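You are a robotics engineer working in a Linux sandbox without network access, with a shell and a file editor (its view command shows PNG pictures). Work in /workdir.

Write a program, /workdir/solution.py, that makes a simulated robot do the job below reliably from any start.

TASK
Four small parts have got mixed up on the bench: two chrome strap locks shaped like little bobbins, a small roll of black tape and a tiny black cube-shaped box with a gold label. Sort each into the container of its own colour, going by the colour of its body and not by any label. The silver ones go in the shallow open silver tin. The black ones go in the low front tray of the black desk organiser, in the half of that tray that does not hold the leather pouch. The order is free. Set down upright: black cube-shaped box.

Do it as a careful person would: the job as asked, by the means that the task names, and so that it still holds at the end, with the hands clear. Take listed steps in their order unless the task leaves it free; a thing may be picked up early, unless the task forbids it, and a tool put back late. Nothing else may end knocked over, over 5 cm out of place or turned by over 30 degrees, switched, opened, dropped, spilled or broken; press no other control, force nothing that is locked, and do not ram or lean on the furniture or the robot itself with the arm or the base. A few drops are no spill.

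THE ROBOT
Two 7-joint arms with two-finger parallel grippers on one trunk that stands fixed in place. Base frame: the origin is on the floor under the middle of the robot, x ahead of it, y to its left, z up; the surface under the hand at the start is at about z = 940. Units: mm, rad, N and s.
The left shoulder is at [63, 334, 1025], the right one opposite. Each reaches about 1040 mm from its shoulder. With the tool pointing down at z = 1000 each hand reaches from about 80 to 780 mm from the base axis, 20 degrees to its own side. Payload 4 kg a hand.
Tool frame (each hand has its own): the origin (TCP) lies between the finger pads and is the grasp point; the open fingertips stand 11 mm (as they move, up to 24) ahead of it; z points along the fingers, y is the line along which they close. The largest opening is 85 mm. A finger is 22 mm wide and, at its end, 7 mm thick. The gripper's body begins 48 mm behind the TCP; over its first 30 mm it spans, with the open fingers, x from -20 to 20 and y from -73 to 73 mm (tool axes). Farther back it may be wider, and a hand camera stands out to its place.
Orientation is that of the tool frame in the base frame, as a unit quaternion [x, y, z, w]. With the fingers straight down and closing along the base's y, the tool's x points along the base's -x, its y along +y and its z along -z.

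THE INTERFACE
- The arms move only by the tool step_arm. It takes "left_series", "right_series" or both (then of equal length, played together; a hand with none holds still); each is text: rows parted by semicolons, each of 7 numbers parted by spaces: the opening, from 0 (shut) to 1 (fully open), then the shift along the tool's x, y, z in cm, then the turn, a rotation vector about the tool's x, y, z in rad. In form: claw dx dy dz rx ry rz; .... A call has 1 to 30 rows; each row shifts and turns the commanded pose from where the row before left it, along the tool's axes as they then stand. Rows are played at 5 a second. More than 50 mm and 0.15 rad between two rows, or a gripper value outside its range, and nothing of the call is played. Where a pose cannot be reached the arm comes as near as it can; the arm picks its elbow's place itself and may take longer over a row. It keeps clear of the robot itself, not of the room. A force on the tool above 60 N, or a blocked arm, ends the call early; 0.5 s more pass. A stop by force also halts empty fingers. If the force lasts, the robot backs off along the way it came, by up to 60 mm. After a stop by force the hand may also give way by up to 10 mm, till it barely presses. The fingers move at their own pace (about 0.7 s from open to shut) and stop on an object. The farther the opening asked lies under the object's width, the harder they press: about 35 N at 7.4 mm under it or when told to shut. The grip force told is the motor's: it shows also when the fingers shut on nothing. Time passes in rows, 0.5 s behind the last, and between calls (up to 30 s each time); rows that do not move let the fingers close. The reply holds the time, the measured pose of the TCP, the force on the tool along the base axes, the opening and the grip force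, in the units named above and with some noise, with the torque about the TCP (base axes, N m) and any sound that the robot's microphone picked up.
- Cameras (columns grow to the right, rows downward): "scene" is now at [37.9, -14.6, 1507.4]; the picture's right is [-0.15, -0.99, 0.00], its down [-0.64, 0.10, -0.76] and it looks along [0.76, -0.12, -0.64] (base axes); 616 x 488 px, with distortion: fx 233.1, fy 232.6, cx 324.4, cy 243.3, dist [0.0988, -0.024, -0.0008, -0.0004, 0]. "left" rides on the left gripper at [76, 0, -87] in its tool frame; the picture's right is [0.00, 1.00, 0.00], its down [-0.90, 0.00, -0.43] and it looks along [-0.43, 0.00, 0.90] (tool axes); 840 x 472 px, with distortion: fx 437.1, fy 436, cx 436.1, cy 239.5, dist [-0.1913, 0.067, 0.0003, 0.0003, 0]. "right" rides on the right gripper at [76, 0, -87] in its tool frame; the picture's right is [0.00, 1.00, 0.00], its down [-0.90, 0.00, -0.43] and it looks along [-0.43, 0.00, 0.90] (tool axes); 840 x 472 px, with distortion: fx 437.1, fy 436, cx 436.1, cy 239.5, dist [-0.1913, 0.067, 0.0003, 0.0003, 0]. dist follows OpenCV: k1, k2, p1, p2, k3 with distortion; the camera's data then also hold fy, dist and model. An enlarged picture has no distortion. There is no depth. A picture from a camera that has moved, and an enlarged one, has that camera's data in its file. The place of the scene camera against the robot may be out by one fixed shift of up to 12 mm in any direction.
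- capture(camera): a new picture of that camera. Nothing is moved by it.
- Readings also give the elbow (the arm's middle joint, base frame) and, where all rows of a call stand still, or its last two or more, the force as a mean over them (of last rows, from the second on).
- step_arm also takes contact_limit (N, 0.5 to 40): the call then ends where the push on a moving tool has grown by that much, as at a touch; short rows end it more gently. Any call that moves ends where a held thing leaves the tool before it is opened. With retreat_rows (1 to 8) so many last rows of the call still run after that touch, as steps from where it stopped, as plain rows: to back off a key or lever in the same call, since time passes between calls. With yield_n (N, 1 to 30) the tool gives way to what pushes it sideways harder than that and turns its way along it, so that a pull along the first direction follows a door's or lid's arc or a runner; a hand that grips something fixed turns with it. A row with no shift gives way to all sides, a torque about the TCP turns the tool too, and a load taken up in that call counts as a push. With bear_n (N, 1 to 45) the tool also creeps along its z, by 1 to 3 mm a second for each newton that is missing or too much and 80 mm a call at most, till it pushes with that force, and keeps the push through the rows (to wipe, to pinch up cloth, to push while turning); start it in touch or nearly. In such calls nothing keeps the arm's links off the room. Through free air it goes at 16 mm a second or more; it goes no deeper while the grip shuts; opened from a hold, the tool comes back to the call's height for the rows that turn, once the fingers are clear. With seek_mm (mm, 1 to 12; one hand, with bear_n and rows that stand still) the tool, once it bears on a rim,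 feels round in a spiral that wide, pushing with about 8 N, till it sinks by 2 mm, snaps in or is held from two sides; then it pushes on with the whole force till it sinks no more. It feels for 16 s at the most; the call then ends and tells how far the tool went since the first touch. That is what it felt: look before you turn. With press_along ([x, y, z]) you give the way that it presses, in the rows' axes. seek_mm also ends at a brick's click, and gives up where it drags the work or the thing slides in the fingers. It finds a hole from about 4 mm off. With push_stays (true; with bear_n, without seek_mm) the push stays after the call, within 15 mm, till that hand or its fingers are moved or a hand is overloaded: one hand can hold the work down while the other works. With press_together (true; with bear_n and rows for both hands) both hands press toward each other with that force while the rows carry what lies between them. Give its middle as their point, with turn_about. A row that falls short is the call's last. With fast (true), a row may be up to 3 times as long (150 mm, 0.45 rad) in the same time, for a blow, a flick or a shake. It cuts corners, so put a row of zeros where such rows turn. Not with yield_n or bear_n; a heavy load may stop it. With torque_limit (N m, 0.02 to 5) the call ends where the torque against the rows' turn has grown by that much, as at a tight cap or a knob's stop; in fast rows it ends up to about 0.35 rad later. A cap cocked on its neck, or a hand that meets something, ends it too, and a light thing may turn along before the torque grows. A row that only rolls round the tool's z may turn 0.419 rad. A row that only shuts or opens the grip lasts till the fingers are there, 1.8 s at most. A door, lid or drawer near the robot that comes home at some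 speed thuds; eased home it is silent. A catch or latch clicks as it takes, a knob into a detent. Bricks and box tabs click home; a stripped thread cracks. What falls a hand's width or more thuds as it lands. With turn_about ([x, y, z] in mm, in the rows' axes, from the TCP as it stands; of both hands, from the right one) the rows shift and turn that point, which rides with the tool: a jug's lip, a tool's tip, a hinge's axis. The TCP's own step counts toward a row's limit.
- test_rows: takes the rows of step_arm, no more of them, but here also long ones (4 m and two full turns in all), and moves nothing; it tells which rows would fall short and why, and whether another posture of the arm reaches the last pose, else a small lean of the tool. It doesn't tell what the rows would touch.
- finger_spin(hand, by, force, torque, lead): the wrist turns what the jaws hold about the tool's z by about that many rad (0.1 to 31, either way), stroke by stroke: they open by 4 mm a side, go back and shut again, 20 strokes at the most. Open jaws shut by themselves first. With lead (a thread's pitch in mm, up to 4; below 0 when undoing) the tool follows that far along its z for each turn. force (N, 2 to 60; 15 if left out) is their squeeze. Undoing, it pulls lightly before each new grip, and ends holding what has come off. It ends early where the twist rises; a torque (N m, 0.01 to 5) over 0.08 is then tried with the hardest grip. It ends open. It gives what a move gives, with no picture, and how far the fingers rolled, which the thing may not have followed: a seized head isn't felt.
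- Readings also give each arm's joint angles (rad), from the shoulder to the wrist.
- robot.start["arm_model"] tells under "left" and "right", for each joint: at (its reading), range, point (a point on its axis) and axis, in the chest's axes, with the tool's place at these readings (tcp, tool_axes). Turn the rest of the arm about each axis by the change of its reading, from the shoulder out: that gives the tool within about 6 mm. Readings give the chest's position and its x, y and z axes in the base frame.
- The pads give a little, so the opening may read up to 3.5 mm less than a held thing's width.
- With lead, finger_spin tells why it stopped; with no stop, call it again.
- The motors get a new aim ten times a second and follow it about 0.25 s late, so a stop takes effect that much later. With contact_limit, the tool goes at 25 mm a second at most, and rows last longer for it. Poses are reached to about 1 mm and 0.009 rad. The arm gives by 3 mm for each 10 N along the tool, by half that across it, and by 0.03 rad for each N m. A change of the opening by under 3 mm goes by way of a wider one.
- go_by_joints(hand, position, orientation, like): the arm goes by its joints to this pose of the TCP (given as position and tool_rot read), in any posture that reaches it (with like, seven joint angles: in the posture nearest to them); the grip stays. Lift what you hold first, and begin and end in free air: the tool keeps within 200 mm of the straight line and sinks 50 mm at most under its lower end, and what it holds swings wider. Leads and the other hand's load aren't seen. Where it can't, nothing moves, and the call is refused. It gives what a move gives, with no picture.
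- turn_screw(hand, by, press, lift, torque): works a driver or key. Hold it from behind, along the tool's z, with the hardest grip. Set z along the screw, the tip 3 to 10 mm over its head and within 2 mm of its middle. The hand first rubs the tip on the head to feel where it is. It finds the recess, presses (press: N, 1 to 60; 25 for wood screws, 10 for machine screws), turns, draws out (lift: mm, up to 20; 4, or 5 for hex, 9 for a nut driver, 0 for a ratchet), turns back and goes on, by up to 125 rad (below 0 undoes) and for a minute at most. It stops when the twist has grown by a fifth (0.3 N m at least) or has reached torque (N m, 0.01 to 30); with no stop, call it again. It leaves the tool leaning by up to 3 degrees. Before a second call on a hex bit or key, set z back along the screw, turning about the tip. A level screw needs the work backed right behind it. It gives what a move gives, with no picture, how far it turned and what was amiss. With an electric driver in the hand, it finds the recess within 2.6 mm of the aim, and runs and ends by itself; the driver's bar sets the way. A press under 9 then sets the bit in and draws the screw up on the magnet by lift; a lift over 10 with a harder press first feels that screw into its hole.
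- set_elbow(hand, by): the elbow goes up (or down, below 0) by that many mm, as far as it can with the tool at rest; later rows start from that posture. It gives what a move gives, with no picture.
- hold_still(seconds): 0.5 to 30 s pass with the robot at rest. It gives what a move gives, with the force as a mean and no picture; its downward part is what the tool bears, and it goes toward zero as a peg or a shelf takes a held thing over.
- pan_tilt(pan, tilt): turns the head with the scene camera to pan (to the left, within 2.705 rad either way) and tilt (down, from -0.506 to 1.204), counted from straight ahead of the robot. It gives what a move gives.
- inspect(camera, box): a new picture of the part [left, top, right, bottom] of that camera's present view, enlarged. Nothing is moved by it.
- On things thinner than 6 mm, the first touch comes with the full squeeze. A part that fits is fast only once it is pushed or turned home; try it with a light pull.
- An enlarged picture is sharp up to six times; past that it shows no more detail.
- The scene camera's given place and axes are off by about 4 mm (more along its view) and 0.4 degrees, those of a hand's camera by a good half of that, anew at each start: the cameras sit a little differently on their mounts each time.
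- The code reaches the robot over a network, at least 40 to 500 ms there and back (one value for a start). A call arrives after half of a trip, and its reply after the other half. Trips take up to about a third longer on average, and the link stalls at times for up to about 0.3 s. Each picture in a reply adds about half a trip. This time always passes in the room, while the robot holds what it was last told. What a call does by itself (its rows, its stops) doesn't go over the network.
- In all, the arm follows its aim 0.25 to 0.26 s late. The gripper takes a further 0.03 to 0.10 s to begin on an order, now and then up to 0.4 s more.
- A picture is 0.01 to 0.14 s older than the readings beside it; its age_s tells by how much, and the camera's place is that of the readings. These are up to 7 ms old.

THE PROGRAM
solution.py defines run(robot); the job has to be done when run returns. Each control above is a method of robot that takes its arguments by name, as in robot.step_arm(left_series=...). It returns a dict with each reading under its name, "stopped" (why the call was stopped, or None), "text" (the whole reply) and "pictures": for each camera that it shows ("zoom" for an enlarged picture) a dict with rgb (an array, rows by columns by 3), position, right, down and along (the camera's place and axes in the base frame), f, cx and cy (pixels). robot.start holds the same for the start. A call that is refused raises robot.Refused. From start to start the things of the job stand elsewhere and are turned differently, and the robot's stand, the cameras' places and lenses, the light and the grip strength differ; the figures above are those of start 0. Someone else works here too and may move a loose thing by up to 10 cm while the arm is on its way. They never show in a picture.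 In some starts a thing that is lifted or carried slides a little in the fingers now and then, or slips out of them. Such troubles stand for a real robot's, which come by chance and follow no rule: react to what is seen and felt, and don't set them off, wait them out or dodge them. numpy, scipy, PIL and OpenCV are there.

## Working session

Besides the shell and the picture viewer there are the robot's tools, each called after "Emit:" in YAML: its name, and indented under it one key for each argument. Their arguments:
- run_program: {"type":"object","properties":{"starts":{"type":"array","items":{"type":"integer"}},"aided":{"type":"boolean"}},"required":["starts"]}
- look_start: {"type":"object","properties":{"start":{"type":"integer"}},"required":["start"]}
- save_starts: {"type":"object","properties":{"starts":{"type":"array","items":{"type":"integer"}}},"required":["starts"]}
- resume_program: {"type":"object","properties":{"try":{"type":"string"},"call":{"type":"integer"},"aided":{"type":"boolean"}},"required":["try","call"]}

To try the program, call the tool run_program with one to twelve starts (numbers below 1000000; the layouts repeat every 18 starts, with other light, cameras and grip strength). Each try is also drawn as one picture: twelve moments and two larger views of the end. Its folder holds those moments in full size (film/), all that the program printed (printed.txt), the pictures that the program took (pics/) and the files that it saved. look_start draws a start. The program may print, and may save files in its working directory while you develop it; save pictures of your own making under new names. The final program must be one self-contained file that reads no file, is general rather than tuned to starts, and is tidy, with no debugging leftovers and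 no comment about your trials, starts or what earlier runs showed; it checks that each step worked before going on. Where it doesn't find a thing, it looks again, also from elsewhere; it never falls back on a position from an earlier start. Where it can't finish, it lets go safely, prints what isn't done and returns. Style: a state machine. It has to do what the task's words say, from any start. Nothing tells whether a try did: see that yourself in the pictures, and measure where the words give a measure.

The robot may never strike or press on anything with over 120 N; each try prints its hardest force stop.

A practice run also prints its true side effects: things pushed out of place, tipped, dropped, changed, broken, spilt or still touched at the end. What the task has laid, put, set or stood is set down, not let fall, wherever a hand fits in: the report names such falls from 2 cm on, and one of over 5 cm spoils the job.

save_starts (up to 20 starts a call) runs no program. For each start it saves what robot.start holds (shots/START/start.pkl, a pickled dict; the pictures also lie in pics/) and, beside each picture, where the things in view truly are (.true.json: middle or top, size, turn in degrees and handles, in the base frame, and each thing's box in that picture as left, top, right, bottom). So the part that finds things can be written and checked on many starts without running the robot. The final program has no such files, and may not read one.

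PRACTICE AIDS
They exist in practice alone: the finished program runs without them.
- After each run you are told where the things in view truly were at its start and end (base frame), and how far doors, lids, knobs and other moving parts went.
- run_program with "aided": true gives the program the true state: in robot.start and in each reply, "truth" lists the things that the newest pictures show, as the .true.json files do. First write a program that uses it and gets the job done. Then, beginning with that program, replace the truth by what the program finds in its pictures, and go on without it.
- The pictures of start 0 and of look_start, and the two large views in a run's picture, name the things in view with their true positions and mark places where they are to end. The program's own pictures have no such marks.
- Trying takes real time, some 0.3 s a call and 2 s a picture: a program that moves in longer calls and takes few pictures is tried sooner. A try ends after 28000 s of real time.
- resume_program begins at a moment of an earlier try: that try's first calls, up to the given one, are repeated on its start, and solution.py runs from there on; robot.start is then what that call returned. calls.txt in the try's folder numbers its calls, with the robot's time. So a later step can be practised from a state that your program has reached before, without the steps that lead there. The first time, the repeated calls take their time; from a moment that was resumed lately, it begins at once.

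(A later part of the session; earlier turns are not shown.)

Emit:
run_program:
  starts: [165,166,168,169,170,172,174,175,177,178,182,195]

```text
start 165: the program ran to its end; ended at 141 s after 79 calls; force stops 0; side effects: none; picture: runs/036_start165/film.png
truly, at the start (base frame, mm): chrome strap lock middle [540.0, -88.0, 952.0], turned 22.0 degrees; pick tin middle [643.0, -93.0, 950.0], turned -10.0 degrees; chrome strap lock middle [299.0, -390.0, 952.0], turned 159.0 degrees; roll of black tape middle [377.0, -339.0, 949.0], turned -17.0 degrees; organiser front tray top [766.0, 210.0, 944.0], turned 0.0 degrees; black shim box middle [470.0, -270.0, 959.0], turned 0.0 degrees; tremolo arm middle [506.0, 122.0, 1040.0], turned to 0.1 degrees (shut 0.0, open -100.0); first string fine tuner middle [431.0, 81.0, 1011.0], turned to -0.0 degrees (shut -900.0, open 900.0); second string fine tuner middle [420.0, 82.0, 1010.0], turned to -0.0 degrees (shut -900.0, open 900.0); third string fine tuner middle [410.0, 84.0, 1010.0], turned to -0.0 degrees (shut -900.0, open 900.0); fourth string fine tuner middle [399.0, 85.0, 1010.0], turned to -0.0 degrees (shut -900.0, open 900.0); guitar volume knob middle [485.0, 114.0, 1009.0], turned to 0.0 degrees (shut 0.0, open 300.0); fifth string fine tuner middle [389.0, 86.0, 1010.0], turned to -0.0 degrees (shut -900.0, open 900.0); guitar tone knob middle [519.0, 68.0, 1004.0], turned to 300.0 degrees (shut 0.0, open 300.0); sixth string fine tuner middle [378.0, 87.0, 1010.0], turned to -0.0 degrees (shut -900.0, open 900.0); floating bridge middle [401.0, 107.0, 1002.0], turned to 0.0 degrees (shut 0.0, open 11.0)
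truly, at the end (base frame, mm): chrome strap lock middle [657.0, -97.0, 956.0], turned 53.0 degrees; pick tin middle [643.0, -93.0, 950.0], turned -10.0 degrees; chrome strap lock middle [626.0, -91.0, 956.0], turned 175.0 degrees; roll of black tape middle [767.0, 251.0, 957.0], turned 12.0 degrees; organiser front tray top [766.0, 210.0, 944.0], turned 0.0 degrees; black shim box middle [771.0, 192.0, 967.0], turned -1.0 degrees; high e string middle [453.0, 441.0, 1055.0], slid to -0.0 (shut 0.0, open 3.0); high b string middle [444.0, 442.0, 1055.0], slid to -0.0 (shut 0.0, open 3.0); third string middle [436.0, 443.0, 1055.0], slid to -0.0 (shut 0.0, open 3.0); fourth string middle [427.0, 443.0, 1055.0], slid to -0.0 (shut 0.0, open 3.0); fifth string middle [418.0, 444.0, 1055.0], slid to -0.0 (shut 0.0, open 3.0); low e string middle [410.0, 444.0, 1055.0], slid to -0.0 (shut 0.0, open 3.0); low b string middle [401.0, 445.0, 1055.0], slid to -0.0 (shut 0.0, open 3.0); electric guitar middle [427.0, 496.0, 1024.0], turned -4.0 degrees; tremolo arm middle [506.0, 122.0, 1040.0], turned to 0.1 degrees (shut 0.0, open -100.0); rubber work mat middle [444.0, 341.0, 941.0], turned 0.0 degrees
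truly, parts that move: tremolo arm turns from 0 (shut) to -100 (open) degrees: 0.1 at the start, 0.1 to 0.1 on the way, 0.1 at the end; first string fine tuner turns from -900 (shut) to 900 (open) degrees: -0 at the start, -0 to -0 on the way, -0 at the end; second string fine tuner turns from -900 (shut) to 900 (open) degrees: -0 at the start, -0 to -0 on the way, -0 at the end; third string fine tuner turns from -900 (shut) to 900 (open) degrees: -0 at the start, -0 to -0 on the way, -0 at the end; fourth string fine tuner turns from -900 (shut) to 900 (open) degrees: -0 at the start, -0 to -0 on the way, -0 at the end; guitar volume knob turns from 0 (shut) to 300 (open) degrees: 0 at the start, 0 to 0 on the way, 0 at the end; fifth string fine tuner turns from -900 (shut) to 900 (open) degrees: -0 at the start, -0 to -0 on the way, -0 at the end; guitar tone knob turns from 0 (shut) to 300 (open) degrees: 300 at the start, 300 to 300 on the way, 300 at the end
All four parts are in their containers.

start 166: the program ran to its end; ended at 172 s after 91 calls; force stops 0; side effects: none; picture: runs/036_start166/film.png
truly, at the start (base frame, mm): chrome strap lock middle [327.0, -174.0, 952.0], turned -146.0 degrees; pick tin middle [644.0, -96.0, 950.0], turned -28.0 degrees; chrome strap lock middle [353.0, -263.0, 952.0], turned -78.0 degrees; roll of black tape middle [255.0, -118.0, 949.0], turned 37.0 degrees; organiser front tray top [716.0, 210.0, 944.0], turned 0.0 degrees; black shim box middle [420.0, -270.0, 959.0], turned 0.0 degrees; first string fine tuner middle [381.0, 81.0, 1011.0], turned to -0.0 degrees (shut -900.0, open 900.0); second string fine tuner middle [370.0, 82.0, 1010.0], turned to -0.0 degrees (shut -900.0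, open 900.0); third string fine tuner middle [360.0, 84.0, 1010.0], turned to -0.0 degrees (shut -900.0, open 900.0); fourth string fine tuner middle [349.0, 85.0, 1010.0], turned to -0.0 degrees (shut -900.0, open 900.0); fifth string fine tuner middle [339.0, 86.0, 1010.0], turned to -0.0 degrees (shut -900.0, open 900.0); sixth string fine tuner middle [328.0, 87.0, 1010.0], turned to -0.0 degrees (shut -900.0, open 900.0); tremolo arm middle [456.0, 122.0, 1040.0], turned to 0.1 degrees (shut 0.0, open -100.0); seventh string fine tuner middle [318.0, 88.0, 1011.0], turned to -0.0 degrees (shut -900.0, open 900.0); floating bridge middle [351.0, 107.0, 1002.0], turned to 0.0 degrees (shut 0.0, open 11.0); guitar volume knob middle [435.0, 114.0, 1009.0], turned to 0.0 degrees (shut 0.0, open 300.0)
truly, at the end (base frame, mm): chrome strap lock middle [659.0, -104.0, 956.0], turned -146.0 degrees; pick tin middle [644.0, -96.0, 950.0], turned -28.0 degrees; chrome strap lock middle [628.0, -89.0, 956.0], turned -85.0 degrees; roll of black tape middle [718.0, 247.0, 957.0], turned 9.0 degrees; organiser front tray top [716.0, 210.0, 944.0], turned 0.0 degrees; black shim box middle [718.0, 189.0, 967.0], turned -1.0 degrees; high e string middle [403.0, 441.0, 1055.0], slid to -0.0 (shut 0.0, open 3.0); high b string middle [394.0, 442.0, 1055.0], slid to -0.0 (shut 0.0, open 3.0); third string middle [386.0, 443.0, 1055.0], slid to -0.0 (shut 0.0, open 3.0); fourth string middle [377.0, 443.0, 1055.0], slid to -0.0 (shut 0.0, open 3.0); fifth string middle [368.0, 444.0, 1055.0], slid to -0.0 (shut 0.0, open 3.0); low e string middle [360.0, 444.0, 1055.0], slid to -0.0 (shut 0.0, open 3.0); low b string middle [351.0, 445.0, 1055.0], slid to -0.0 (shut 0.0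, open 3.0); electric guitar middle [377.0, 496.0, 1024.0], turned -4.0 degrees; tremolo arm middle [456.0, 122.0, 1040.0], turned to 0.1 degrees (shut 0.0, open -100.0); pickup switch middle [463.0, 142.0, 1014.0], turned to 30.0 degrees (shut -30.0, open 30.0)
truly, parts that move: first string fine tuner turns from -900 (shut) to 900 (open) degrees: -0 at the start, -0 to -0 on the way, -0 at the end; second string fine tuner turns from -900 (shut) to 900 (open) degrees: -0 at the start, -0 to -0 on the way, -0 at the end; third string fine tuner turns from -900 (shut) to 900 (open) degrees: -0 at the start, -0 to -0 on the way, -0 at the end; fourth string fine tuner turns from -900 (shut) to 900 (open) degrees: -0 at the start, -0 to -0 on the way, -0 at the end; fifth string fine tuner turns from -900 (shut) to 900 (open) degrees: -0 at the start, -0 to -0 on the way, -0 at the end; sixth string fine tuner turns from -900 (shut) to 900 (open) degrees: -0 at the start, -0 to -0 on the way, -0 at the end; tremolo arm turns from 0 (shut) to -100 (open) degrees: 0.1 at the start, 0.1 to 0.1 on the way, 0.1 at the end; seventh string fine tuner turns from -900 (shut) to 900 (open) degrees: -0 at the start, -0 to -0 on the way, -0 at the end
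The strap lock is not where it was seen.
All four parts are in their containers.

start 168: the program ran to its end; ended at 166 s after 91 calls; force stops 0; side effects: none; picture: runs/036_start168/film.png
truly, at the start (base frame, mm): chrome strap lock middle [381.0, -58.0, 952.0], turned 82.0 degrees; pick tin middle [723.0, -59.0, 950.0], turned 34.0 degrees; chrome strap lock middle [463.0, -182.0, 952.0], turned 125.0 degrees; roll of black tape middle [338.0, -144.0, 949.0], turned 162.0 degrees; black shim box middle [520.0, -220.0, 959.0], turned 0.0 degrees; seventh string fine tuner middle [418.0, 138.0, 1011.0], turned to -0.0 degrees (shut -900.0, open 900.0); sixth string fine tuner middle [428.0, 137.0, 1010.0], turned to -0.0 degrees (shut -900.0, open 900.0); fifth string fine tuner middle [439.0, 136.0, 1010.0], turned to -0.0 degrees (shut -900.0, open 900.0); fourth string fine tuner middle [449.0, 135.0, 1010.0], turned to -0.0 degrees (shut -900.0, open 900.0); third string fine tuner middle [460.0, 134.0, 1010.0], turned to -0.0 degrees (shut -900.0, open 900.0); second string fine tuner middle [470.0, 132.0, 1010.0], turned to -0.0 degrees (shut -900.0, open 900.0); floating bridge middle [451.0, 157.0, 1002.0], turned to 0.0 degrees (shut 0.0, open 11.0); first string fine tuner middle [481.0, 131.0, 1011.0], turned to -0.0 degrees (shut -900.0, open 900.0); strap button middle [443.0, 58.0, 966.0], turned to -0.0 degrees (shut 0.0, open 360.0); strap button screw middle [443.0, 56.0, 965.0], turned to 0.0 degrees (shut 0.0, open 720.0); black shim box lid middle [520.0, -220.0, 981.0], turned 0.0 degrees
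truly, at the end (base frame, mm): chrome strap lock middle [736.0, -51.0, 956.0], turned 82.0 degrees; pick tin middle [723.0, -59.0, 950.0], turned 34.0 degrees; chrome strap lock middle [707.0, -70.0, 956.0], turned 126.0 degrees; roll of black tape middle [816.0, 300.0, 957.0], turned 162.0 degrees; organiser front tray top [816.0, 260.0, 944.0], turned 0.0 degrees; black shim box middle [814.0, 241.0, 967.0], turned 0.0 degrees; electric guitar middle [477.0, 546.0, 1024.0], turned -4.0 degrees; high b string middle [494.0, 492.0, 1055.0], slid to -0.0 (shut 0.0, open 3.0); third string middle [486.0, 493.0, 1055.0], slid to -0.0 (shut 0.0, open 3.0); high e string middle [503.0, 491.0, 1055.0], slid to -0.0 (shut 0.0, open 3.0); fourth string middle [477.0, 493.0, 1055.0], slid to -0.0 (shut 0.0, open 3.0); fifth string middle [468.0, 494.0, 1055.0], slid to -0.0 (shut 0.0, open 3.0); low e string middle [460.0, 494.0, 1055.0], slid to -0.0 (shut 0.0, open 3.0); low b string middle [451.0, 495.0, 1055.0], slid to -0.0 (shut 0.0, open 3.0); tremolo arm middle [556.0, 172.0, 1040.0], turned to 0.1 degrees (shut 0.0, open -100.0); pickup switch middle [563.0, 192.0, 1014.0], turned to 30.0 degrees (shut -30.0, open 30.0)
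truly, parts that move: seventh string fine tuner turns from -900 (shut) to 900 (open) degrees: -0 at the start, -0 to -0 on the way, -0 at the end; sixth string fine tuner turns from -900 (shut) to 900 (open) degrees: -0 at the start, -0 to -0 on the way, -0 at the end; fifth string fine tuner turns from -900 (shut) to 900 (open) degrees: -0 at the start, -0 to -0 on the way, -0 at the end; fourth string fine tuner turns from -900 (shut) to 900 (open) degrees: -0 at the start, -0 to -0 on the way, -0 at the end; third string fine tuner turns from -900 (shut) to 900 (open) degrees: -0 at the start, -0 to -0 on the way, -0 at the end; second string fine tuner turns from -900 (shut) to 900 (open) degrees: -0 at the start, -0 to -0 on the way, -0 at the end; floating bridge turns from 0 (shut) to 11 (open) degrees: 0 at the start, 0 to 0 on the way, 0 at the end; first string fine tuner turns from -900 (shut) to 900 (open) degrees: -0 at the start, -0 to -0 on the way, -0 at the end
The strap lock is not where it was seen.
All four parts are in their containers.

start 169: the program ran to its end; ended at 312 s after 146 calls; force stops 0; side effects: nut spanner was pushed out of place; bronze key was pushed out of place; picture: runs/036_start169/film.png
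truly, at the start (base frame, mm): chrome strap lock middle [413.0, -178.0, 952.0], turned 159.0 degrees; pick tin middle [590.0, -85.0, 950.0], turned 104.0 degrees; chrome strap lock middle [314.0, -318.0, 952.0], turned -79.0 degrees; roll of black tape middle [229.0, -239.0, 949.0], turned 58.0 degrees; organiser front tray top [766.0, 210.0, 944.0], turned 0.0 degrees; black shim box middle [470.0, -270.0, 959.0], turned 0.0 degrees; first string fine tuner middle [431.0, 81.0, 1011.0], turned to -0.0 degrees (shut -900.0, open 900.0); tremolo arm middle [506.0, 122.0, 1040.0], turned to 0.1 degrees (shut 0.0, open -100.0); second string fine tuner middle [420.0, 82.0, 1010.0], turned to -0.0 degrees (shut -900.0, open 900.0); third string fine tuner middle [410.0, 84.0, 1010.0], turned to -0.0 degrees (shut -900.0, open 900.0); fourth string fine tuner middle [399.0, 85.0, 1010.0], turned to -0.0 degrees (shut -900.0, open 900.0); guitar tone knob middle [519.0, 68.0, 1004.0], turned to 300.0 degrees (shut 0.0, open 300.0); fifth string fine tuner middle [389.0, 86.0, 1010.0], turned to -0.0 degrees (shut -900.0, open 900.0); guitar volume knob middle [485.0, 114.0, 1009.0], turned to 0.0 degrees (shut 0.0, open 300.0); sixth string fine tuner middle [378.0, 87.0, 1010.0], turned to -0.0 degrees (shut -900.0, open 900.0); seventh string fine tuner middle [368.0, 88.0, 1011.0], turned to -0.0 degrees (shut -900.0, open 900.0)
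truly, at the end (base frame, mm): chrome strap lock middle [591.0, -103.0, 956.0], turned 140.0 degrees; pick tin middle [590.0, -85.0, 950.0], turned 104.0 degrees; chrome strap lock middle [583.0, -69.0, 956.0], turned -79.0 degrees; roll of black tape middle [763.0, 247.0, 957.0], turned 93.0 degrees; organiser front tray top [759.0, 210.0, 944.0], turned 3.0 degrees; black shim box middle [771.0, 189.0, 966.0], turned 3.0 degrees; high e string middle [453.0, 441.0, 1055.0], slid to -0.0 (shut 0.0, open 3.0); high b string middle [444.0, 442.0, 1055.0], slid to -0.0 (shut 0.0, open 3.0); third string middle [436.0, 442.0, 1055.0], slid to -0.0 (shut 0.0, open 3.0); fourth string middle [427.0, 443.0, 1055.0], slid to -0.0 (shut 0.0, open 3.0); fifth string middle [418.0, 444.0, 1055.0], slid to -0.0 (shut 0.0, open 3.0); low e string middle [410.0, 444.0, 1055.0], slid to -0.0 (shut 0.0, open 3.0); low b string middle [401.0, 445.0, 1055.0], slid to -0.0 (shut 0.0, open 3.0); electric guitar middle [427.0, 496.0, 1024.0], turned -4.0 degrees; tremolo arm middle [506.0, 122.0, 1040.0], turned to 0.0 degrees (shut 0.0, open -100.0); rubber work mat middle [444.0, 341.0, 941.0], turned 0.0 degrees
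truly, parts that move: first string fine tuner turns from -900 (shut) to 900 (open) degrees: -0 at the start, -0 to -0 on the way, -0 at the end; tremolo arm turns from 0 (shut) to -100 (open) degrees: 0.1 at the start, 0 to 0.1 on the way, 0 at the end; second string fine tuner turns from -900 (shut) to 900 (open) degrees: -0 at the start, -0 to -0 on the way, -0 at the end; third string fine tuner turns from -900 (shut) to 900 (open) degrees: -0 at the start, -0 to -0 on the way, -0 at the end; fourth string fine tuner turns from -900 (shut) to 900 (open) degrees: -0 at the start, -0 to -0 on the way, -0 at the end; guitar tone knob turns from 0 (shut) to 300 (open) degrees: 300 at the start, 300 to 300 on the way, 300 at the end; fifth string fine tuner turns from -900 (shut) to 900 (open) degrees: -0 at the start, -0 to -0 on the way, -0 at the end; guitar volume knob turns from 0 (shut) to 300 (open) degrees: 0 at the start, 0 to 0 on the way, 0 at the end
The strap lock is not where it was seen.
Setback in SET_DOWN: the roll of tape finds no place to rest
Setback in GRASP: the left arm fell short
All four parts are in their containers.

start 170: the program ran to its end; ended at 180 s after 101 calls; force stops 0; side effects: none; picture: runs/036_start170/film.png
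truly, at the start (base frame, mm): chrome strap lock middle [388.0, -70.0, 952.0], turned -158.0 degrees; pick tin middle [570.0, -40.0, 950.0], turned 90.0 degrees; chrome strap lock middle [383.0, -267.0, 952.0], turned -19.0 degrees; roll of black tape middle [186.0, -184.0, 949.0], turned -85.0 degrees; organiser front tray top [716.0, 260.0, 944.0], turned 0.0 degrees; black shim box middle [420.0, -220.0, 959.0], turned 0.0 degrees; first string fine tuner middle [381.0, 131.0, 1011.0], turned to -0.0 degrees (shut -900.0, open 900.0); second string fine tuner middle [370.0, 132.0, 1010.0], turned to -0.0 degrees (shut -900.0, open 900.0); third string fine tuner middle [360.0, 134.0, 1010.0], turned to -0.0 degrees (shut -900.0, open 900.0); fourth string fine tuner middle [349.0, 135.0, 1010.0], turned to -0.0 degrees (shut -900.0, open 900.0); fifth string fine tuner middle [339.0, 136.0, 1010.0], turned to -0.0 degrees (shut -900.0, open 900.0); sixth string fine tuner middle [328.0, 137.0, 1010.0], turned to -0.0 degrees (shut -900.0, open 900.0); seventh string fine tuner middle [318.0, 138.0, 1011.0], turned to -0.0 degrees (shut -900.0, open 900.0); tremolo arm middle [456.0, 172.0, 1040.0], turned to 0.1 degrees (shut 0.0, open -100.0); floating bridge middle [351.0, 157.0, 1002.0], turned to 0.0 degrees (shut 0.0, open 11.0); guitar volume knob middle [435.0, 164.0, 1009.0], turned to 0.0 degrees (shut 0.0, open 300.0)
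truly, at the end (base frame, mm): chrome strap lock middle [569.0, -57.0, 956.0], turned -162.0 degrees; pick tin middle [570.0, -40.0, 950.0], turned 90.0 degrees; chrome strap lock middle [570.0, -24.0, 956.0], turned -19.0 degrees; roll of black tape middle [717.0, 299.0, 957.0], turned -85.0 degrees; organiser front tray top [716.0, 260.0, 944.0], turned 0.0 degrees; black shim box middle [714.0, 241.0, 967.0], turned 0.0 degrees; tremolo arm middle [456.0, 172.0, 1040.0], turned to 0.1 degrees (shut 0.0, open -100.0); high e string middle [403.0, 491.0, 1055.0], slid to -0.0 (shut 0.0, open 3.0); high b string middle [394.0, 492.0, 1055.0], slid to -0.0 (shut 0.0, open 3.0); pickup switch middle [463.0, 192.0, 1014.0], turned to 30.0 degrees (shut -30.0, open 30.0); third string middle [386.0, 493.0, 1055.0], slid to -0.0 (shut 0.0, open 3.0); fourth string middle [377.0, 493.0, 1055.0], slid to -0.0 (shut 0.0, open 3.0); electric guitar middle [377.0, 546.0, 1024.0], turned -4.0 degrees; fifth string middle [368.0, 494.0, 1055.0], slid to -0.0 (shut 0.0, open 3.0); low e string middle [360.0, 494.0, 1055.0], slid to -0.0 (shut 0.0, open 3.0); low b string middle [351.0, 495.0, 1055.0], slid to -0.0 (shut 0.0, open 3.0)
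truly, parts that move: first string fine tuner turns from -900 (shut) to 900 (open) degrees: -0 at the start, -0 to -0 on the way, -0 at the end; second string fine tuner turns from -900 (shut) to 900 (open) degrees: -0 at the start, -0 to -0 on the way, -0 at the end; third string fine tuner turns from -900 (shut) to 900 (open) degrees: -0 at the start, -0 to -0 on the way, -0 at the end; fourth string fine tuner turns from -900 (shut) to 900 (open) degrees: -0 at the start, -0 to -0 on the way, -0 at the end; fifth string fine tuner turns from -900 (shut) to 900 (open) degrees: -0 at the start, -0 to -0 on the way, -0 at the end; sixth string fine tuner turns from -900 (shut) to 900 (open) degrees: -0 at the start, -0 to -0 on the way, -0 at the end; seventh string fine tuner turns from -900 (shut) to 900 (open) degrees: -0 at the start, -0 to -0 on the way, -0 at the end; tremolo arm turns from 0 (shut) to -100 (open) degrees: 0.1 at the start, 0.1 to 0.1 on the way, 0.1 at the end
Setback in GRASP: the box has slipped out
All four parts are in their containers.

start 172: the program ran to its end; ended at 139 s after 80 calls; force stops 0; side effects: none; picture: runs/036_start172/film.png
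truly, at the start (base frame, mm): chrome strap lock middle [556.0, -17.0, 952.0], turned -10.0 degrees; pick tin middle [706.0, 11.0, 950.0], turned 54.0 degrees; chrome strap lock middle [234.0, -140.0, 952.0], turned 171.0 degrees; roll of black tape middle [316.0, -222.0, 949.0], turned 147.0 degrees; organiser front tray top [766.0, 310.0, 944.0], turned 0.0 degrees; black shim box middle [470.0, -170.0, 959.0], turned 0.0 degrees; seventh string fine tuner middle [368.0, 188.0, 1011.0], turned to -0.0 degrees (shut -900.0, open 900.0); sixth string fine tuner middle [378.0, 187.0, 1010.0], turned to -0.0 degrees (shut -900.0, open 900.0); fifth string fine tuner middle [389.0, 186.0, 1010.0], turned to -0.0 degrees (shut -900.0, open 900.0); fourth string fine tuner middle [399.0, 185.0, 1010.0], turned to -0.0 degrees (shut -900.0, open 900.0); third string fine tuner middle [410.0, 184.0, 1010.0], turned to -0.0 degrees (shut -900.0, open 900.0); second string fine tuner middle [420.0, 182.0, 1010.0], turned to -0.0 degrees (shut -900.0, open 900.0); first string fine tuner middle [431.0, 181.0, 1011.0], turned to -0.0 degrees (shut -900.0, open 900.0); floating bridge middle [401.0, 207.0, 1002.0], turned to 0.0 degrees (shut 0.0, open 11.0); strap button middle [393.0, 108.0, 966.0], turned to -0.0 degrees (shut 0.0, open 360.0); strap button screw middle [393.0, 106.0, 965.0], turned to 0.0 degrees (shut 0.0, open 720.0)
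truly, at the end (base frame, mm): chrome strap lock middle [696.0, -1.0, 956.0], turned 81.0 degrees; pick tin middle [706.0, 11.0, 950.0], turned 54.0 degrees; chrome strap lock middle [715.0, 26.0, 956.0], turned 173.0 degrees; roll of black tape middle [765.0, 349.0, 957.0], turned 147.0 degrees; organiser front tray top [766.0, 310.0, 944.0], turned 0.0 degrees; black shim box middle [763.0, 289.0, 967.0], turned 0.0 degrees; tremolo arm middle [506.0, 222.0, 1040.0], turned to 0.1 degrees (shut 0.0, open -100.0); pickup switch middle [513.0, 242.0, 1014.0], turned to 30.0 degrees (shut -30.0, open 30.0); electric guitar middle [427.0, 596.0, 1024.0], turned -4.0 degrees; guitar volume knob middle [485.0, 214.0, 1009.0], turned to 0.0 degrees (shut 0.0, open 300.0); floating bridge middle [401.0, 207.0, 1002.0], turned to 0.0 degrees (shut 0.0, open 11.0); high e string middle [453.0, 541.0, 1055.0], slid to -0.0 (shut 0.0, open 3.0); high b string middle [444.0, 542.0, 1055.0], slid to -0.0 (shut 0.0, open 3.0); third string middle [436.0, 543.0, 1055.0], slid to -0.0 (shut 0.0, open 3.0); guitar tone knob middle [519.0, 168.0, 1004.0], turned to 300.0 degrees (shut 0.0, open 300.0); fourth string middle [427.0, 543.0, 1055.0], slid to -0.0 (shut 0.0, open 3.0)
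truly, parts that move: seventh string fine tuner turns from -900 (shut) to 900 (open) degrees: -0 at the start, -0 to -0 on the way, -0 at the end; sixth string fine tuner turns from -900 (shut) to 900 (open) degrees: -0 at the start, -0 to -0 on the way, -0 at the end; fifth string fine tuner turns from -900 (shut) to 900 (open) degrees: -0 at the start, -0 to -0 on the way, -0 at the end; fourth string fine tuner turns from -900 (shut) to 900 (open) degrees: -0 at the start, -0 to -0 on the way, -0 at the end; third string fine tuner turns from -900 (shut) to 900 (open) degrees: -0 at the start, -0 to -0 on the way, -0 at the end; second string fine tuner turns from -900 (shut) to 900 (open) degrees: -0 at the start, -0 to -0 on the way, -0 at the end; first string fine tuner turns from -900 (shut) to 900 (open) degrees: -0 at the start, -0 to -0 on the way, -0 at the end; floating bridge turns from 0 (shut) to 11 (open) degrees: 0 at the start, 0 to 0 on the way, 0 at the end
All four parts are in their containers.

start 174: the program ran to its end; ended at 206 s after 91 calls; force stops 0; side effects: none; picture: runs/036_start174/film.png
truly, at the start (base frame, mm): chrome strap lock middle [302.0, -96.0, 952.0], turned 20.0 degrees; pick tin middle [699.0, -64.0, 950.0], turned 11.0 degrees; chrome strap lock middle [366.0, -86.0, 952.0], turned 25.0 degrees; roll of black tape middle [300.0, -181.0, 949.0], turned -89.0 degrees; black shim box middle [520.0, -220.0, 959.0], turned 0.0 degrees; seventh string fine tuner middle [418.0, 138.0, 1011.0], turned to -0.0 degrees (shut -900.0, open 900.0); sixth string fine tuner middle [428.0, 137.0, 1010.0], turned to -0.0 degrees (shut -900.0, open 900.0); fifth string fine tuner middle [439.0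, 136.0, 1010.0], turned to -0.0 degrees (shut -900.0, open 900.0); fourth string fine tuner middle [449.0, 135.0, 1010.0], turned to -0.0 degrees (shut -900.0, open 900.0); third string fine tuner middle [460.0, 134.0, 1010.0], turned to -0.0 degrees (shut -900.0, open 900.0); second string fine tuner middle [470.0, 132.0, 1010.0], turned to -0.0 degrees (shut -900.0, open 900.0); floating bridge middle [451.0, 157.0, 1002.0], turned to 0.0 degrees (shut 0.0, open 11.0); first string fine tuner middle [481.0, 131.0, 1011.0], turned to -0.0 degrees (shut -900.0, open 900.0); strap button middle [443.0, 58.0, 966.0], turned to -0.0 degrees (shut 0.0, open 360.0); pale green cloth middle [342.0, 41.0, 949.0], its own corners [[354.0, 79.0, 945.0], [390.0, 48.0, 965.0], [334.0, -10.0, 943.0], [290.0, 36.0, 946.0]], 98% lying open; ribbed cream cloth middle [449.0, 28.0, 949.0], its own corners [[390.0, 70.0, 956.0], [528.0, 36.0, 947.0], [506.0, -26.0, 945.0], [370.0, 25.0, 946.0]], 92% lying open
truly, at the end (base frame, mm): chrome strap lock middle [681.0, -67.0, 956.0], turned 14.0 degrees; pick tin middle [699.0, -63.0, 950.0], turned 11.0 degrees; chrome strap lock middle [717.0, -61.0, 956.0], turned 24.0 degrees; roll of black tape middle [813.0, 298.0, 957.0], turned -89.0 degrees; organiser front tray top [816.0, 260.0, 944.0], turned 0.0 degrees; black shim box middle [815.0, 238.0, 967.0], turned -1.0 degrees; electric guitar middle [477.0, 546.0, 1024.0], turned -4.0 degrees; high b string middle [494.0, 492.0, 1055.0], slid to -0.0 (shut 0.0, open 3.0); third string middle [486.0, 493.0, 1055.0], slid to -0.0 (shut 0.0, open 3.0); high e string middle [503.0, 491.0, 1055.0], slid to -0.0 (shut 0.0, open 3.0); fourth string middle [477.0, 493.0, 1055.0],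 slid to -0.0 (shut 0.0, open 3.0); fifth string middle [468.0, 494.0, 1055.0], slid to -0.0 (shut 0.0, open 3.0); low e string middle [460.0, 494.0, 1055.0], slid to -0.0 (shut 0.0, open 3.0); low b string middle [451.0, 495.0, 1055.0], slid to -0.0 (shut 0.0, open 3.0); tremolo arm middle [556.0, 172.0, 1040.0], turned to 0.1 degrees (shut 0.0, open -100.0); pickup switch middle [563.0, 192.0, 1014.0], turned to 30.0 degrees (shut -30.0, open 30.0)
truly, parts that move: seventh string fine tuner turns from -900 (shut) to 900 (open) degrees: -0 at the start, -0 to -0 on the way, -0 at the end; sixth string fine tuner turns from -900 (shut) to 900 (open) degrees: -0 at the start, -0 to -0 on the way, -0 at the end; fifth string fine tuner turns from -900 (shut) to 900 (open) degrees: -0 at the start, -0 to -0 on the way, -0 at the end; fourth string fine tuner turns from -900 (shut) to 900 (open) degrees: -0 at the start, -0 to -0 on the way, -0 at the end; third string fine tuner turns from -900 (shut) to 900 (open) degrees: -0 at the start, -0 to -0 on the way, -0 at the end; second string fine tuner turns from -900 (shut) to 900 (open) degrees: -0 at the start, -0 to -0 on the way, -0 at the end; floating bridge turns from 0 (shut) to 11 (open) degrees: 0 at the start, 0 to 0 on the way, 0 at the end; first string fine tuner turns from -900 (shut) to 900 (open) degrees: -0 at the start, -0 to -0 on the way, -0 at the end
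The strap lock is not where it was seen.
All four parts are in their containers.

start 175: the program ran to its end; ended at 150 s after 79 calls; force stops 0; side effects: none; picture: runs/036_start175/film.png
truly, at the start (base frame, mm): chrome strap lock middle [508.0, 34.0, 952.0], turned 116.0 degrees; pick tin middle [692.0, -1.0, 950.0], turned -42.0 degrees; chrome strap lock middle [430.0, -177.0, 952.0], turned -104.0 degrees; roll of black tape middle [318.0, -187.0, 949.0], turned -64.0 degrees; organiser front tray top [766.0, 310.0, 944.0], turned 0.0 degrees; black shim box middle [470.0, -170.0, 959.0], turned 0.0 degrees; black shim box lid middle [470.0, -170.0, 981.0], turned 0.0 degrees; seventh string fine tuner middle [368.0, 188.0, 1011.0], turned to -0.0 degrees (shut -900.0, open 900.0); sixth string fine tuner middle [378.0, 187.0, 1010.0], turned to -0.0 degrees (shut -900.0, open 900.0); fifth string fine tuner middle [389.0, 186.0, 1010.0], turned to -0.0 degrees (shut -900.0, open 900.0); fourth string fine tuner middle [399.0, 185.0, 1010.0], turned to -0.0 degrees (shut -900.0, open 900.0); third string fine tuner middle [410.0, 184.0, 1010.0], turned to -0.0 degrees (shut -900.0, open 900.0); second string fine tuner middle [420.0, 182.0, 1010.0], turned to -0.0 degrees (shut -900.0, open 900.0); first string fine tuner middle [431.0, 181.0, 1011.0], turned to -0.0 degrees (shut -900.0, open 900.0); floating bridge middle [401.0, 207.0, 1002.0], turned to 0.0 degrees (shut 0.0, open 11.0); tremolo arm middle [506.0, 222.0, 1040.0], turned to 0.1 degrees (shut 0.0, open -100.0)
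truly, at the end (base frame, mm): chrome strap lock middle [706.0, -14.0, 956.0], turned 86.0 degrees; pick tin middle [692.0, -1.0, 950.0], turned -42.0 degrees; chrome strap lock middle [680.0, 12.0, 956.0], turned -119.0 degrees; roll of black tape middle [768.0, 355.0, 957.0], turned -65.0 degrees; organiser front tray top [766.0, 310.0, 944.0], turned 0.0 degrees; black shim box middle [769.0, 295.0, 967.0], turned 0.0 degrees; tremolo arm middle [506.0, 222.0, 1040.0], turned to 0.1 degrees (shut 0.0, open -100.0); electric guitar middle [427.0, 596.0, 1024.0], turned -4.0 degrees; guitar volume knob middle [485.0, 214.0, 1009.0], turned to 0.0 degrees (shut 0.0, open 300.0); floating bridge middle [401.0, 207.0, 1002.0], turned to 0.0 degrees (shut 0.0, open 11.0); high e string middle [453.0, 541.0, 1055.0], slid to -0.0 (shut 0.0, open 3.0); high b string middle [444.0, 542.0, 1055.0], slid to -0.0 (shut 0.0, open 3.0); third string middle [436.0, 543.0, 1055.0], slid to -0.0 (shut 0.0, open 3.0); fourth string middle [427.0, 543.0, 1055.0], slid to -0.0 (shut 0.0, open 3.0); fifth string middle [418.0, 544.0, 1055.0], slid to -0.0 (shut 0.0, open 3.0); guitar tone knob middle [519.0, 168.0, 1004.0], turned to 300.0 degrees (shut 0.0, open 300.0)
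truly, parts that move: seventh string fine tuner turns from -900 (shut) to 900 (open) degrees: -0 at the start, -0 to -0 on the way, -0 at the end; sixth string fine tuner turns from -900 (shut) to 900 (open) degrees: -0 at the start, -0 to -0 on the way, -0 at the end; fifth string fine tuner turns from -900 (shut) to 900 (open) degrees: -0 at the start, -0 to -0 on the way, -0 at the end; fourth string fine tuner turns from -900 (shut) to 900 (open) degrees: -0 at the start, -0 to -0 on the way, -0 at the end; third string fine tuner turns from -900 (shut) to 900 (open) degrees: -0 at the start, -0 to -0 on the way, -0 at the end; second string fine tuner turns from -900 (shut) to 900 (open) degrees: -0 at the start, -0 to -0 on the way, -0 at the end; first string fine tuner turns from -900 (shut) to 900 (open) degrees: -0 at the start, -0 to -0 on the way, -0 at the end; floating bridge turns from 0 (shut) to 11 (open) degrees: 0 at the start, 0 to 0 on the way, 0 at the end
All four parts are in their containers.

start 177: the program ran to its end; ended at 180 s after 100 calls; force stops 0; side effects: none; picture: runs/036_start177/film.png
truly, at the start (base frame, mm): chrome strap lock middle [439.0, -156.0, 952.0], turned 11.0 degrees; pick tin middle [818.0, -269.0, 950.0], turned 103.0 degrees; chrome strap lock middle [471.0, -299.0, 952.0], turned -176.0 degrees; roll of black tape middle [355.0, -359.0, 949.0], turned 20.0 degrees; black shim box middle [520.0, -270.0, 959.0], turned 0.0 degrees; seventh string fine tuner middle [418.0, 88.0, 1011.0], turned to -0.0 degrees (shut -900.0, open 900.0); sixth string fine tuner middle [428.0, 87.0, 1010.0], turned to -0.0 degrees (shut -900.0, open 900.0); fifth string fine tuner middle [439.0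, 86.0, 1010.0], turned to -0.0 degrees (shut -900.0, open 900.0); fourth string fine tuner middle [449.0, 85.0, 1010.0], turned to -0.0 degrees (shut -900.0, open 900.0); third string fine tuner middle [460.0, 84.0, 1010.0], turned to -0.0 degrees (shut -900.0, open 900.0); second string fine tuner middle [470.0, 82.0, 1010.0], turned to -0.0 degrees (shut -900.0, open 900.0); floating bridge middle [451.0, 107.0, 1002.0], turned to 0.0 degrees (shut 0.0, open 11.0); first string fine tuner middle [481.0, 81.0, 1011.0], turned to -0.0 degrees (shut -900.0, open 900.0); strap button middle [443.0, 8.0, 966.0], turned to -0.0 degrees (shut 0.0, open 360.0); strap button screw middle [443.0, 6.0, 965.0], turned to 0.0 degrees (shut 0.0, open 720.0); pale green cloth middle [342.0, -9.0, 949.0], its own corners [[354.0, 29.0, 945.0], [390.0, -2.0, 965.0], [334.0, -60.0, 943.0], [290.0, -14.0, 946.0]], 98% lying open
truly, at the end (base frame, mm): chrome strap lock middle [824.0, -281.0, 956.0], turned 11.0 degrees; pick tin middle [819.0, -265.0, 950.0], turned 101.0 degrees; chrome strap lock middle [817.0, -243.0, 956.0], turned -178.0 degrees; roll of black tape middle [815.0, 247.0, 957.0], turned 45.0 degrees; organiser front tray top [816.0, 210.0, 944.0], turned 0.0 degrees; black shim box middle [820.0, 197.0, 967.0], turned -1.0 degrees; third string middle [486.0, 443.0, 1055.0], slid to -0.0 (shut 0.0, open 3.0); high b string middle [494.0, 442.0, 1055.0], slid to -0.0 (shut 0.0, open 3.0); fourth string middle [477.0, 443.0, 1055.0], slid to -0.0 (shut 0.0, open 3.0); high e string middle [503.0, 441.0, 1055.0], slid to -0.0 (shut 0.0, open 3.0); fifth string middle [468.0, 444.0, 1055.0], slid to -0.0 (shut 0.0, open 3.0); low e string middle [460.0, 444.0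, 1055.0], slid to -0.0 (shut 0.0, open 3.0); low b string middle [451.0, 445.0, 1055.0], slid to -0.0 (shut 0.0, open 3.0); electric guitar middle [477.0, 496.0, 1024.0], turned -4.0 degrees; rubber work mat middle [494.0, 341.0, 941.0], turned 0.0 degrees; tremolo arm middle [556.0, 122.0, 1040.0], turned to 0.1 degrees (shut 0.0, open -100.0)
truly, parts that move: seventh string fine tuner turns from -900 (shut) to 900 (open) degrees: -0 at the start, -0 to -0 on the way, -0 at the end; sixth string fine tuner turns from -900 (shut) to 900 (open) degrees: -0 at the start, -0 to -0 on the way, -0 at the end; fifth string fine tuner turns from -900 (shut) to 900 (open) degrees: -0 at the start, -0 to -0 on the way, -0 at the end; fourth string fine tuner turns from -900 (shut) to 900 (open) degrees: -0 at the start, -0 to -0 on the way, -0 at the end; third string fine tuner turns from -900 (shut) to 900 (open) degrees: -0 at the start, -0 to -0 on the way, -0 at the end; second string fine tuner turns from -900 (shut) to 900 (open) degrees: -0 at the start, -0 to -0 on the way, -0 at the end; floating bridge turns from 0 (shut) to 11 (open) degrees: 0 at the start, 0 to 0 on the way, 0 at the end; first string fine tuner turns from -900 (shut) to 900 (open) degrees: -0 at the start, -0 to -0 on the way, -0 at the end
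The strap lock is not where it was seen.
All four parts are in their containers.

start 178: the program ran to its end; ended at 292 s after 164 calls; force stops 0; side effects: none; picture: runs/036_start178/film.png
truly, at the start (base frame, mm): chrome strap lock middle [346.0, -187.0, 952.0], turned 35.0 degrees; pick tin middle [828.0, -145.0, 950.0], turned -82.0 degrees; chrome strap lock middle [388.0, -321.0, 952.0], turned 41.0 degrees; roll of black tape middle [298.0, -110.0, 949.0], turned -92.0 degrees; black shim box middle [520.0, -220.0, 959.0], turned 0.0 degrees; seventh string fine tuner middle [418.0, 138.0, 1011.0], turned to -0.0 degrees (shut -900.0, open 900.0); sixth string fine tuner middle [428.0, 137.0, 1010.0], turned to -0.0 degrees (shut -900.0, open 900.0); fifth string fine tuner middle [439.0, 136.0, 1010.0], turned to -0.0 degrees (shut -900.0, open 900.0); fourth string fine tuner middle [449.0, 135.0, 1010.0], turned to -0.0 degrees (shut -900.0, open 900.0); third string fine tuner middle [460.0, 134.0, 1010.0], turned to -0.0 degrees (shut -900.0, open 900.0); second string fine tuner middle [470.0, 132.0, 1010.0], turned to -0.0 degrees (shut -900.0, open 900.0); floating bridge middle [451.0, 157.0, 1002.0], turned to 0.0 degrees (shut 0.0, open 11.0); first string fine tuner middle [481.0, 131.0, 1011.0], turned to -0.0 degrees (shut -900.0, open 900.0); strap button middle [443.0, 58.0, 966.0], turned to -0.0 degrees (shut 0.0, open 360.0); pale green cloth middle [342.0, 41.0, 949.0], its own corners [[354.0, 79.0, 945.0], [390.0, 48.0, 965.0], [334.0, -10.0, 943.0], [290.0, 36.0, 946.0]], 98% lying open; ribbed cream cloth middle [449.0, 28.0, 949.0], its own corners [[390.0, 70.0, 956.0], [528.0, 36.0, 947.0], [506.0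, -26.0, 945.0], [370.0, 25.0, 946.0]], 92% lying open
truly, at the end (base frame, mm): chrome strap lock middle [822.0, -158.0, 952.0], turned 71.0 degrees; pick tin middle [827.0, -140.0, 950.0], turned -84.0 degrees; chrome strap lock middle [830.0, -129.0, 952.0], turned 73.0 degrees; roll of black tape middle [817.0, 297.0, 957.0], turned -93.0 degrees; organiser front tray top [816.0, 260.0, 944.0], turned 0.0 degrees; black shim box middle [814.0, 239.0, 967.0], turned 0.0 degrees; electric guitar middle [477.0, 546.0, 1024.0], turned -4.0 degrees; high b string middle [494.0, 492.0, 1055.0], slid to -0.0 (shut 0.0, open 3.0); high e string middle [503.0, 491.0, 1055.0], slid to -0.0 (shut 0.0, open 3.0); third string middle [486.0, 493.0, 1055.0], slid to -0.0 (shut 0.0, open 3.0); fourth string middle [477.0, 493.0, 1055.0], slid to -0.0 (shut 0.0, open 3.0); fifth string middle [468.0, 494.0, 1055.0], slid to -0.0 (shut 0.0, open 3.0); low e string middle [460.0, 494.0, 1055.0], slid to -0.0 (shut 0.0, open 3.0); low b string middle [451.0, 495.0, 1055.0], slid to -0.0 (shut 0.0, open 3.0); tremolo arm middle [556.0, 172.0, 1040.0], turned to 0.1 degrees (shut 0.0, open -100.0); guitar volume knob middle [535.0, 164.0, 1009.0], turned to 0.0 degrees (shut 0.0, open 300.0)
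truly, parts that move: seventh string fine tuner turns from -900 (shut) to 900 (open) degrees: -0 at the start, -0 to -0 on the way, -0 at the end; sixth string fine tuner turns from -900 (shut) to 900 (open) degrees: -0 at the start, -0 to -0 on the way, -0 at the end; fifth string fine tuner turns from -900 (shut) to 900 (open) degrees: -0 at the start, -0 to -0 on the way, -0 at the end; fourth string fine tuner turns from -900 (shut) to 900 (open) degrees: -0 at the start, -0 to -0 on the way, -0 at the end; third string fine tuner turns from -900 (shut) to 900 (open) degrees: -0 at the start, -0 to -0 on the way, -0 at the end; second string fine tuner turns from -900 (shut) to 900 (open) degrees: -0 at the start, -0 to -0 on the way, -0 at the end; floating bridge turns from 0 (shut) to 11 (open) degrees: 0 at the start, 0 to 0 on the way, 0 at the end; first string fine tuner turns from -900 (shut) to 900 (open) degrees: -0 at the start, -0 to -0 on the way, -0 at the end
Setback in CARRY: stopped in row 7 (right hand): the held thing left the tool; the commanded pose is now the measured one
Setback in SET_DOWN: the strap lock finds no place to rest
Setback in CARRY: stopped in row 7 (right hand): the held thing left the tool; the commanded pose is now the measured one
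All four parts are in their containers.

start 182: the program ran to its end; ended at 159 s after 82 calls; force stops 0; side effects: none; picture: runs/036_start182/film.png
truly, at the start (base frame, mm): chrome strap lock middle [344.0, -217.0, 952.0], turned 41.0 degrees; pick tin middle [711.0, -129.0, 950.0], turned -175.0 degrees; chrome strap lock middle [336.0, -294.0, 952.0], turned -134.0 degrees; roll of black tape middle [274.0, -268.0, 949.0], turned 111.0 degrees; organiser front tray top [766.0, 210.0, 944.0], turned 0.0 degrees; black shim box middle [470.0, -270.0, 959.0], turned 0.0 degrees; first string fine tuner middle [431.0, 81.0, 1011.0], turned to -0.0 degrees (shut -900.0, open 900.0); second string fine tuner middle [420.0, 82.0, 1010.0], turned to -0.0 degrees (shut -900.0, open 900.0); tremolo arm middle [506.0, 122.0, 1040.0], turned to 0.1 degrees (shut 0.0, open -100.0); third string fine tuner middle [410.0, 84.0, 1010.0], turned to -0.0 degrees (shut -900.0, open 900.0); guitar tone knob middle [519.0, 68.0, 1004.0], turned to 300.0 degrees (shut 0.0, open 300.0); fourth string fine tuner middle [399.0, 85.0, 1010.0], turned to -0.0 degrees (shut -900.0, open 900.0); fifth string fine tuner middle [389.0, 86.0, 1010.0], turned to -0.0 degrees (shut -900.0, open 900.0); sixth string fine tuner middle [378.0, 87.0, 1010.0], turned to -0.0 degrees (shut -900.0, open 900.0); guitar volume knob middle [485.0, 114.0, 1009.0], turned to 0.0 degrees (shut 0.0, open 300.0); seventh string fine tuner middle [368.0, 88.0, 1011.0], turned to -0.0 degrees (shut -900.0, open 900.0)
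truly, at the end (base frame, mm): chrome strap lock middle [695.0, -129.0, 956.0], turned 41.0 degrees; pick tin middle [711.0, -129.0, 950.0], turned -175.0 degrees; chrome strap lock middle [729.0, -127.0, 956.0], turned -74.0 degrees; roll of black tape middle [767.0, 252.0, 957.0], turned 111.0 degrees; organiser front tray top [766.0, 210.0, 944.0], turned 0.0 degrees; black shim box middle [769.0, 193.0, 967.0], turned -1.0 degrees; high e string middle [453.0, 441.0, 1055.0], slid to -0.0 (shut 0.0, open 3.0); high b string middle [444.0, 442.0, 1055.0], slid to -0.0 (shut 0.0, open 3.0); third string middle [436.0, 443.0, 1055.0], slid to -0.0 (shut 0.0, open 3.0); fourth string middle [427.0, 443.0, 1055.0], slid to -0.0 (shut 0.0, open 3.0); fifth string middle [418.0, 444.0, 1055.0], slid to -0.0 (shut 0.0, open 3.0); low e string middle [410.0, 444.0, 1055.0], slid to -0.0 (shut 0.0, open 3.0); low b string middle [401.0, 445.0, 1055.0], slid to -0.0 (shut 0.0, open 3.0); electric guitar middle [427.0, 496.0, 1024.0], turned -4.0 degrees; tremolo arm middle [506.0, 122.0, 1040.0], turned to 0.1 degrees (shut 0.0, open -100.0); rubber work mat middle [444.0, 341.0, 941.0], turned 0.0 degrees
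truly, parts that move: first string fine tuner turns from -900 (shut) to 900 (open) degrees: -0 at the start, -0 to -0 on the way, -0 at the end; second string fine tuner turns from -900 (shut) to 900 (open) degrees: -0 at the start, -0 to -0 on the way, -0 at the end; tremolo arm turns from 0 (shut) to -100 (open) degrees: 0.1 at the start, 0.1 to 0.1 on the way, 0.1 at the end; third string fine tuner turns from -900 (shut) to 900 (open) degrees: -0 at the start, -0 to -0 on the way, -0 at the end; guitar tone knob turns from 0 (shut) to 300 (open) degrees: 300 at the start, 300 to 300 on the way, 300 at the end; fourth string fine tuner turns from -900 (shut) to 900 (open) degrees: -0 at the start, -0 to -0 on the way, -0 at the end; fifth string fine tuner turns from -900 (shut) to 900 (open) degrees: -0 at the start, -0 to -0 on the way, -0 at the end; sixth string fine tuner turns from -900 (shut) to 900 (open) degrees: -0 at the start, -0 to -0 on the way, -0 at the end
All four parts are in their containers.

start 195: the program ran to its end; ended at 158 s after 81 calls; force stops 0; side effects: none; picture: runs/036_start195/film.png
truly, at the start (base frame, mm): chrome strap lock middle [439.0, -156.0, 952.0], turned 11.0 degrees; pick tin middle [818.0, -269.0, 950.0], turned 103.0 degrees; chrome strap lock middle [471.0, -299.0, 952.0], turned -176.0 degrees; roll of black tape middle [355.0, -359.0, 949.0], turned 20.0 degrees; organiser front tray top [816.0, 210.0, 944.0], turned 0.0 degrees; black shim box middle [520.0, -270.0, 959.0], turned 0.0 degrees; seventh string fine tuner middle [418.0, 88.0, 1011.0], turned to -0.0 degrees (shut -900.0, open 900.0); black shim box lid middle [520.0, -270.0, 981.0], turned 0.0 degrees; sixth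 string fine tuner middle [428.0, 87.0, 1010.0], turned to -0.0 degrees (shut -900.0, open 900.0); fifth string fine tuner middle [439.0, 86.0, 1010.0], turned to -0.0 degrees (shut -900.0, open 900.0); fourth string fine tuner middle [449.0, 85.0, 1010.0], turned to -0.0 degrees (shut -900.0, open 900.0); third string fine tuner middle [460.0, 84.0, 1010.0], turned to -0.0 degrees (shut -900.0, open 900.0); second string fine tuner middle [470.0, 82.0, 1010.0], turned to -0.0 degrees (shut -900.0, open 900.0); first string fine tuner middle [481.0, 81.0, 1011.0], turned to -0.0 degrees (shut -900.0, open 900.0); floating bridge middle [451.0, 107.0, 1002.0], turned to 0.0 degrees (shut 0.0, open 11.0); strap button middle [443.0, 8.0, 966.0], turned to -0.0 degrees (shut 0.0, open 360.0)
truly, at the end (base frame, mm): chrome strap lock middle [823.0, -286.0, 956.0], turned -2.0 degrees; pick tin middle [818.0, -269.0, 950.0], turned 103.0 degrees; chrome strap lock middle [812.0, -252.0, 956.0], turned 166.0 degrees; roll of black tape middle [819.0, 248.0, 957.0], turned 47.0 degrees; organiser front tray top [816.0, 210.0, 944.0], turned 0.0 degrees; black shim box middle [816.0, 190.0, 967.0], turned -1.0 degrees; third string middle [486.0, 443.0, 1055.0], slid to -0.0 (shut 0.0, open 3.0); high b string middle [494.0, 442.0, 1055.0], slid to -0.0 (shut 0.0, open 3.0); fourth string middle [477.0, 443.0, 1055.0], slid to -0.0 (shut 0.0, open 3.0); high e string middle [503.0, 441.0, 1055.0], slid to -0.0 (shut 0.0, open 3.0); fifth string middle [468.0, 444.0, 1055.0], slid to -0.0 (shut 0.0, open 3.0); low e string middle [460.0, 444.0, 1055.0], slid to -0.0 (shut 0.0, open 3.0); low b string middle [451.0, 445.0, 1055.0], slid to -0.0 (shut 0.0, open 3.0); electric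 guitar middle [477.0, 496.0, 1024.0], turned -4.0 degrees; rubber work mat middle [494.0, 341.0, 941.0], turned 0.0 degrees; tremolo arm middle [556.0, 122.0, 1040.0], turned to 0.1 degrees (shut 0.0, open -100.0)
truly, parts that move: seventh string fine tuner turns from -900 (shut) to 900 (open) degrees: -0 at the start, -0 to -0 on the way, -0 at the end; sixth string fine tuner turns from -900 (shut) to 900 (open) degrees: -0 at the start, -0 to -0 on the way, -0 at the end; fifth string fine tuner turns from -900 (shut) to 900 (open) degrees: -0 at the start, -0 to -0 on the way, -0 at the end; fourth string fine tuner turns from -900 (shut) to 900 (open) degrees: -0 at the start, -0 to -0 on the way, -0 at the end; third string fine tuner turns from -900 (shut) to 900 (open) degrees: -0 at the start, -0 to -0 on the way, -0 at the end; second string fine tuner turns from -900 (shut) to 900 (open) degrees: -0 at the start, -0 to -0 on the way, -0 at the end; first string fine tuner turns from -900 (shut) to 900 (open) degrees: -0 at the start, -0 to -0 on the way, -0 at the end; floating bridge turns from 0 (shut) to 11 (open) degrees: 0 at the start, 0 to 0 on the way, 0 at the end
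All four parts are in their containers.
```

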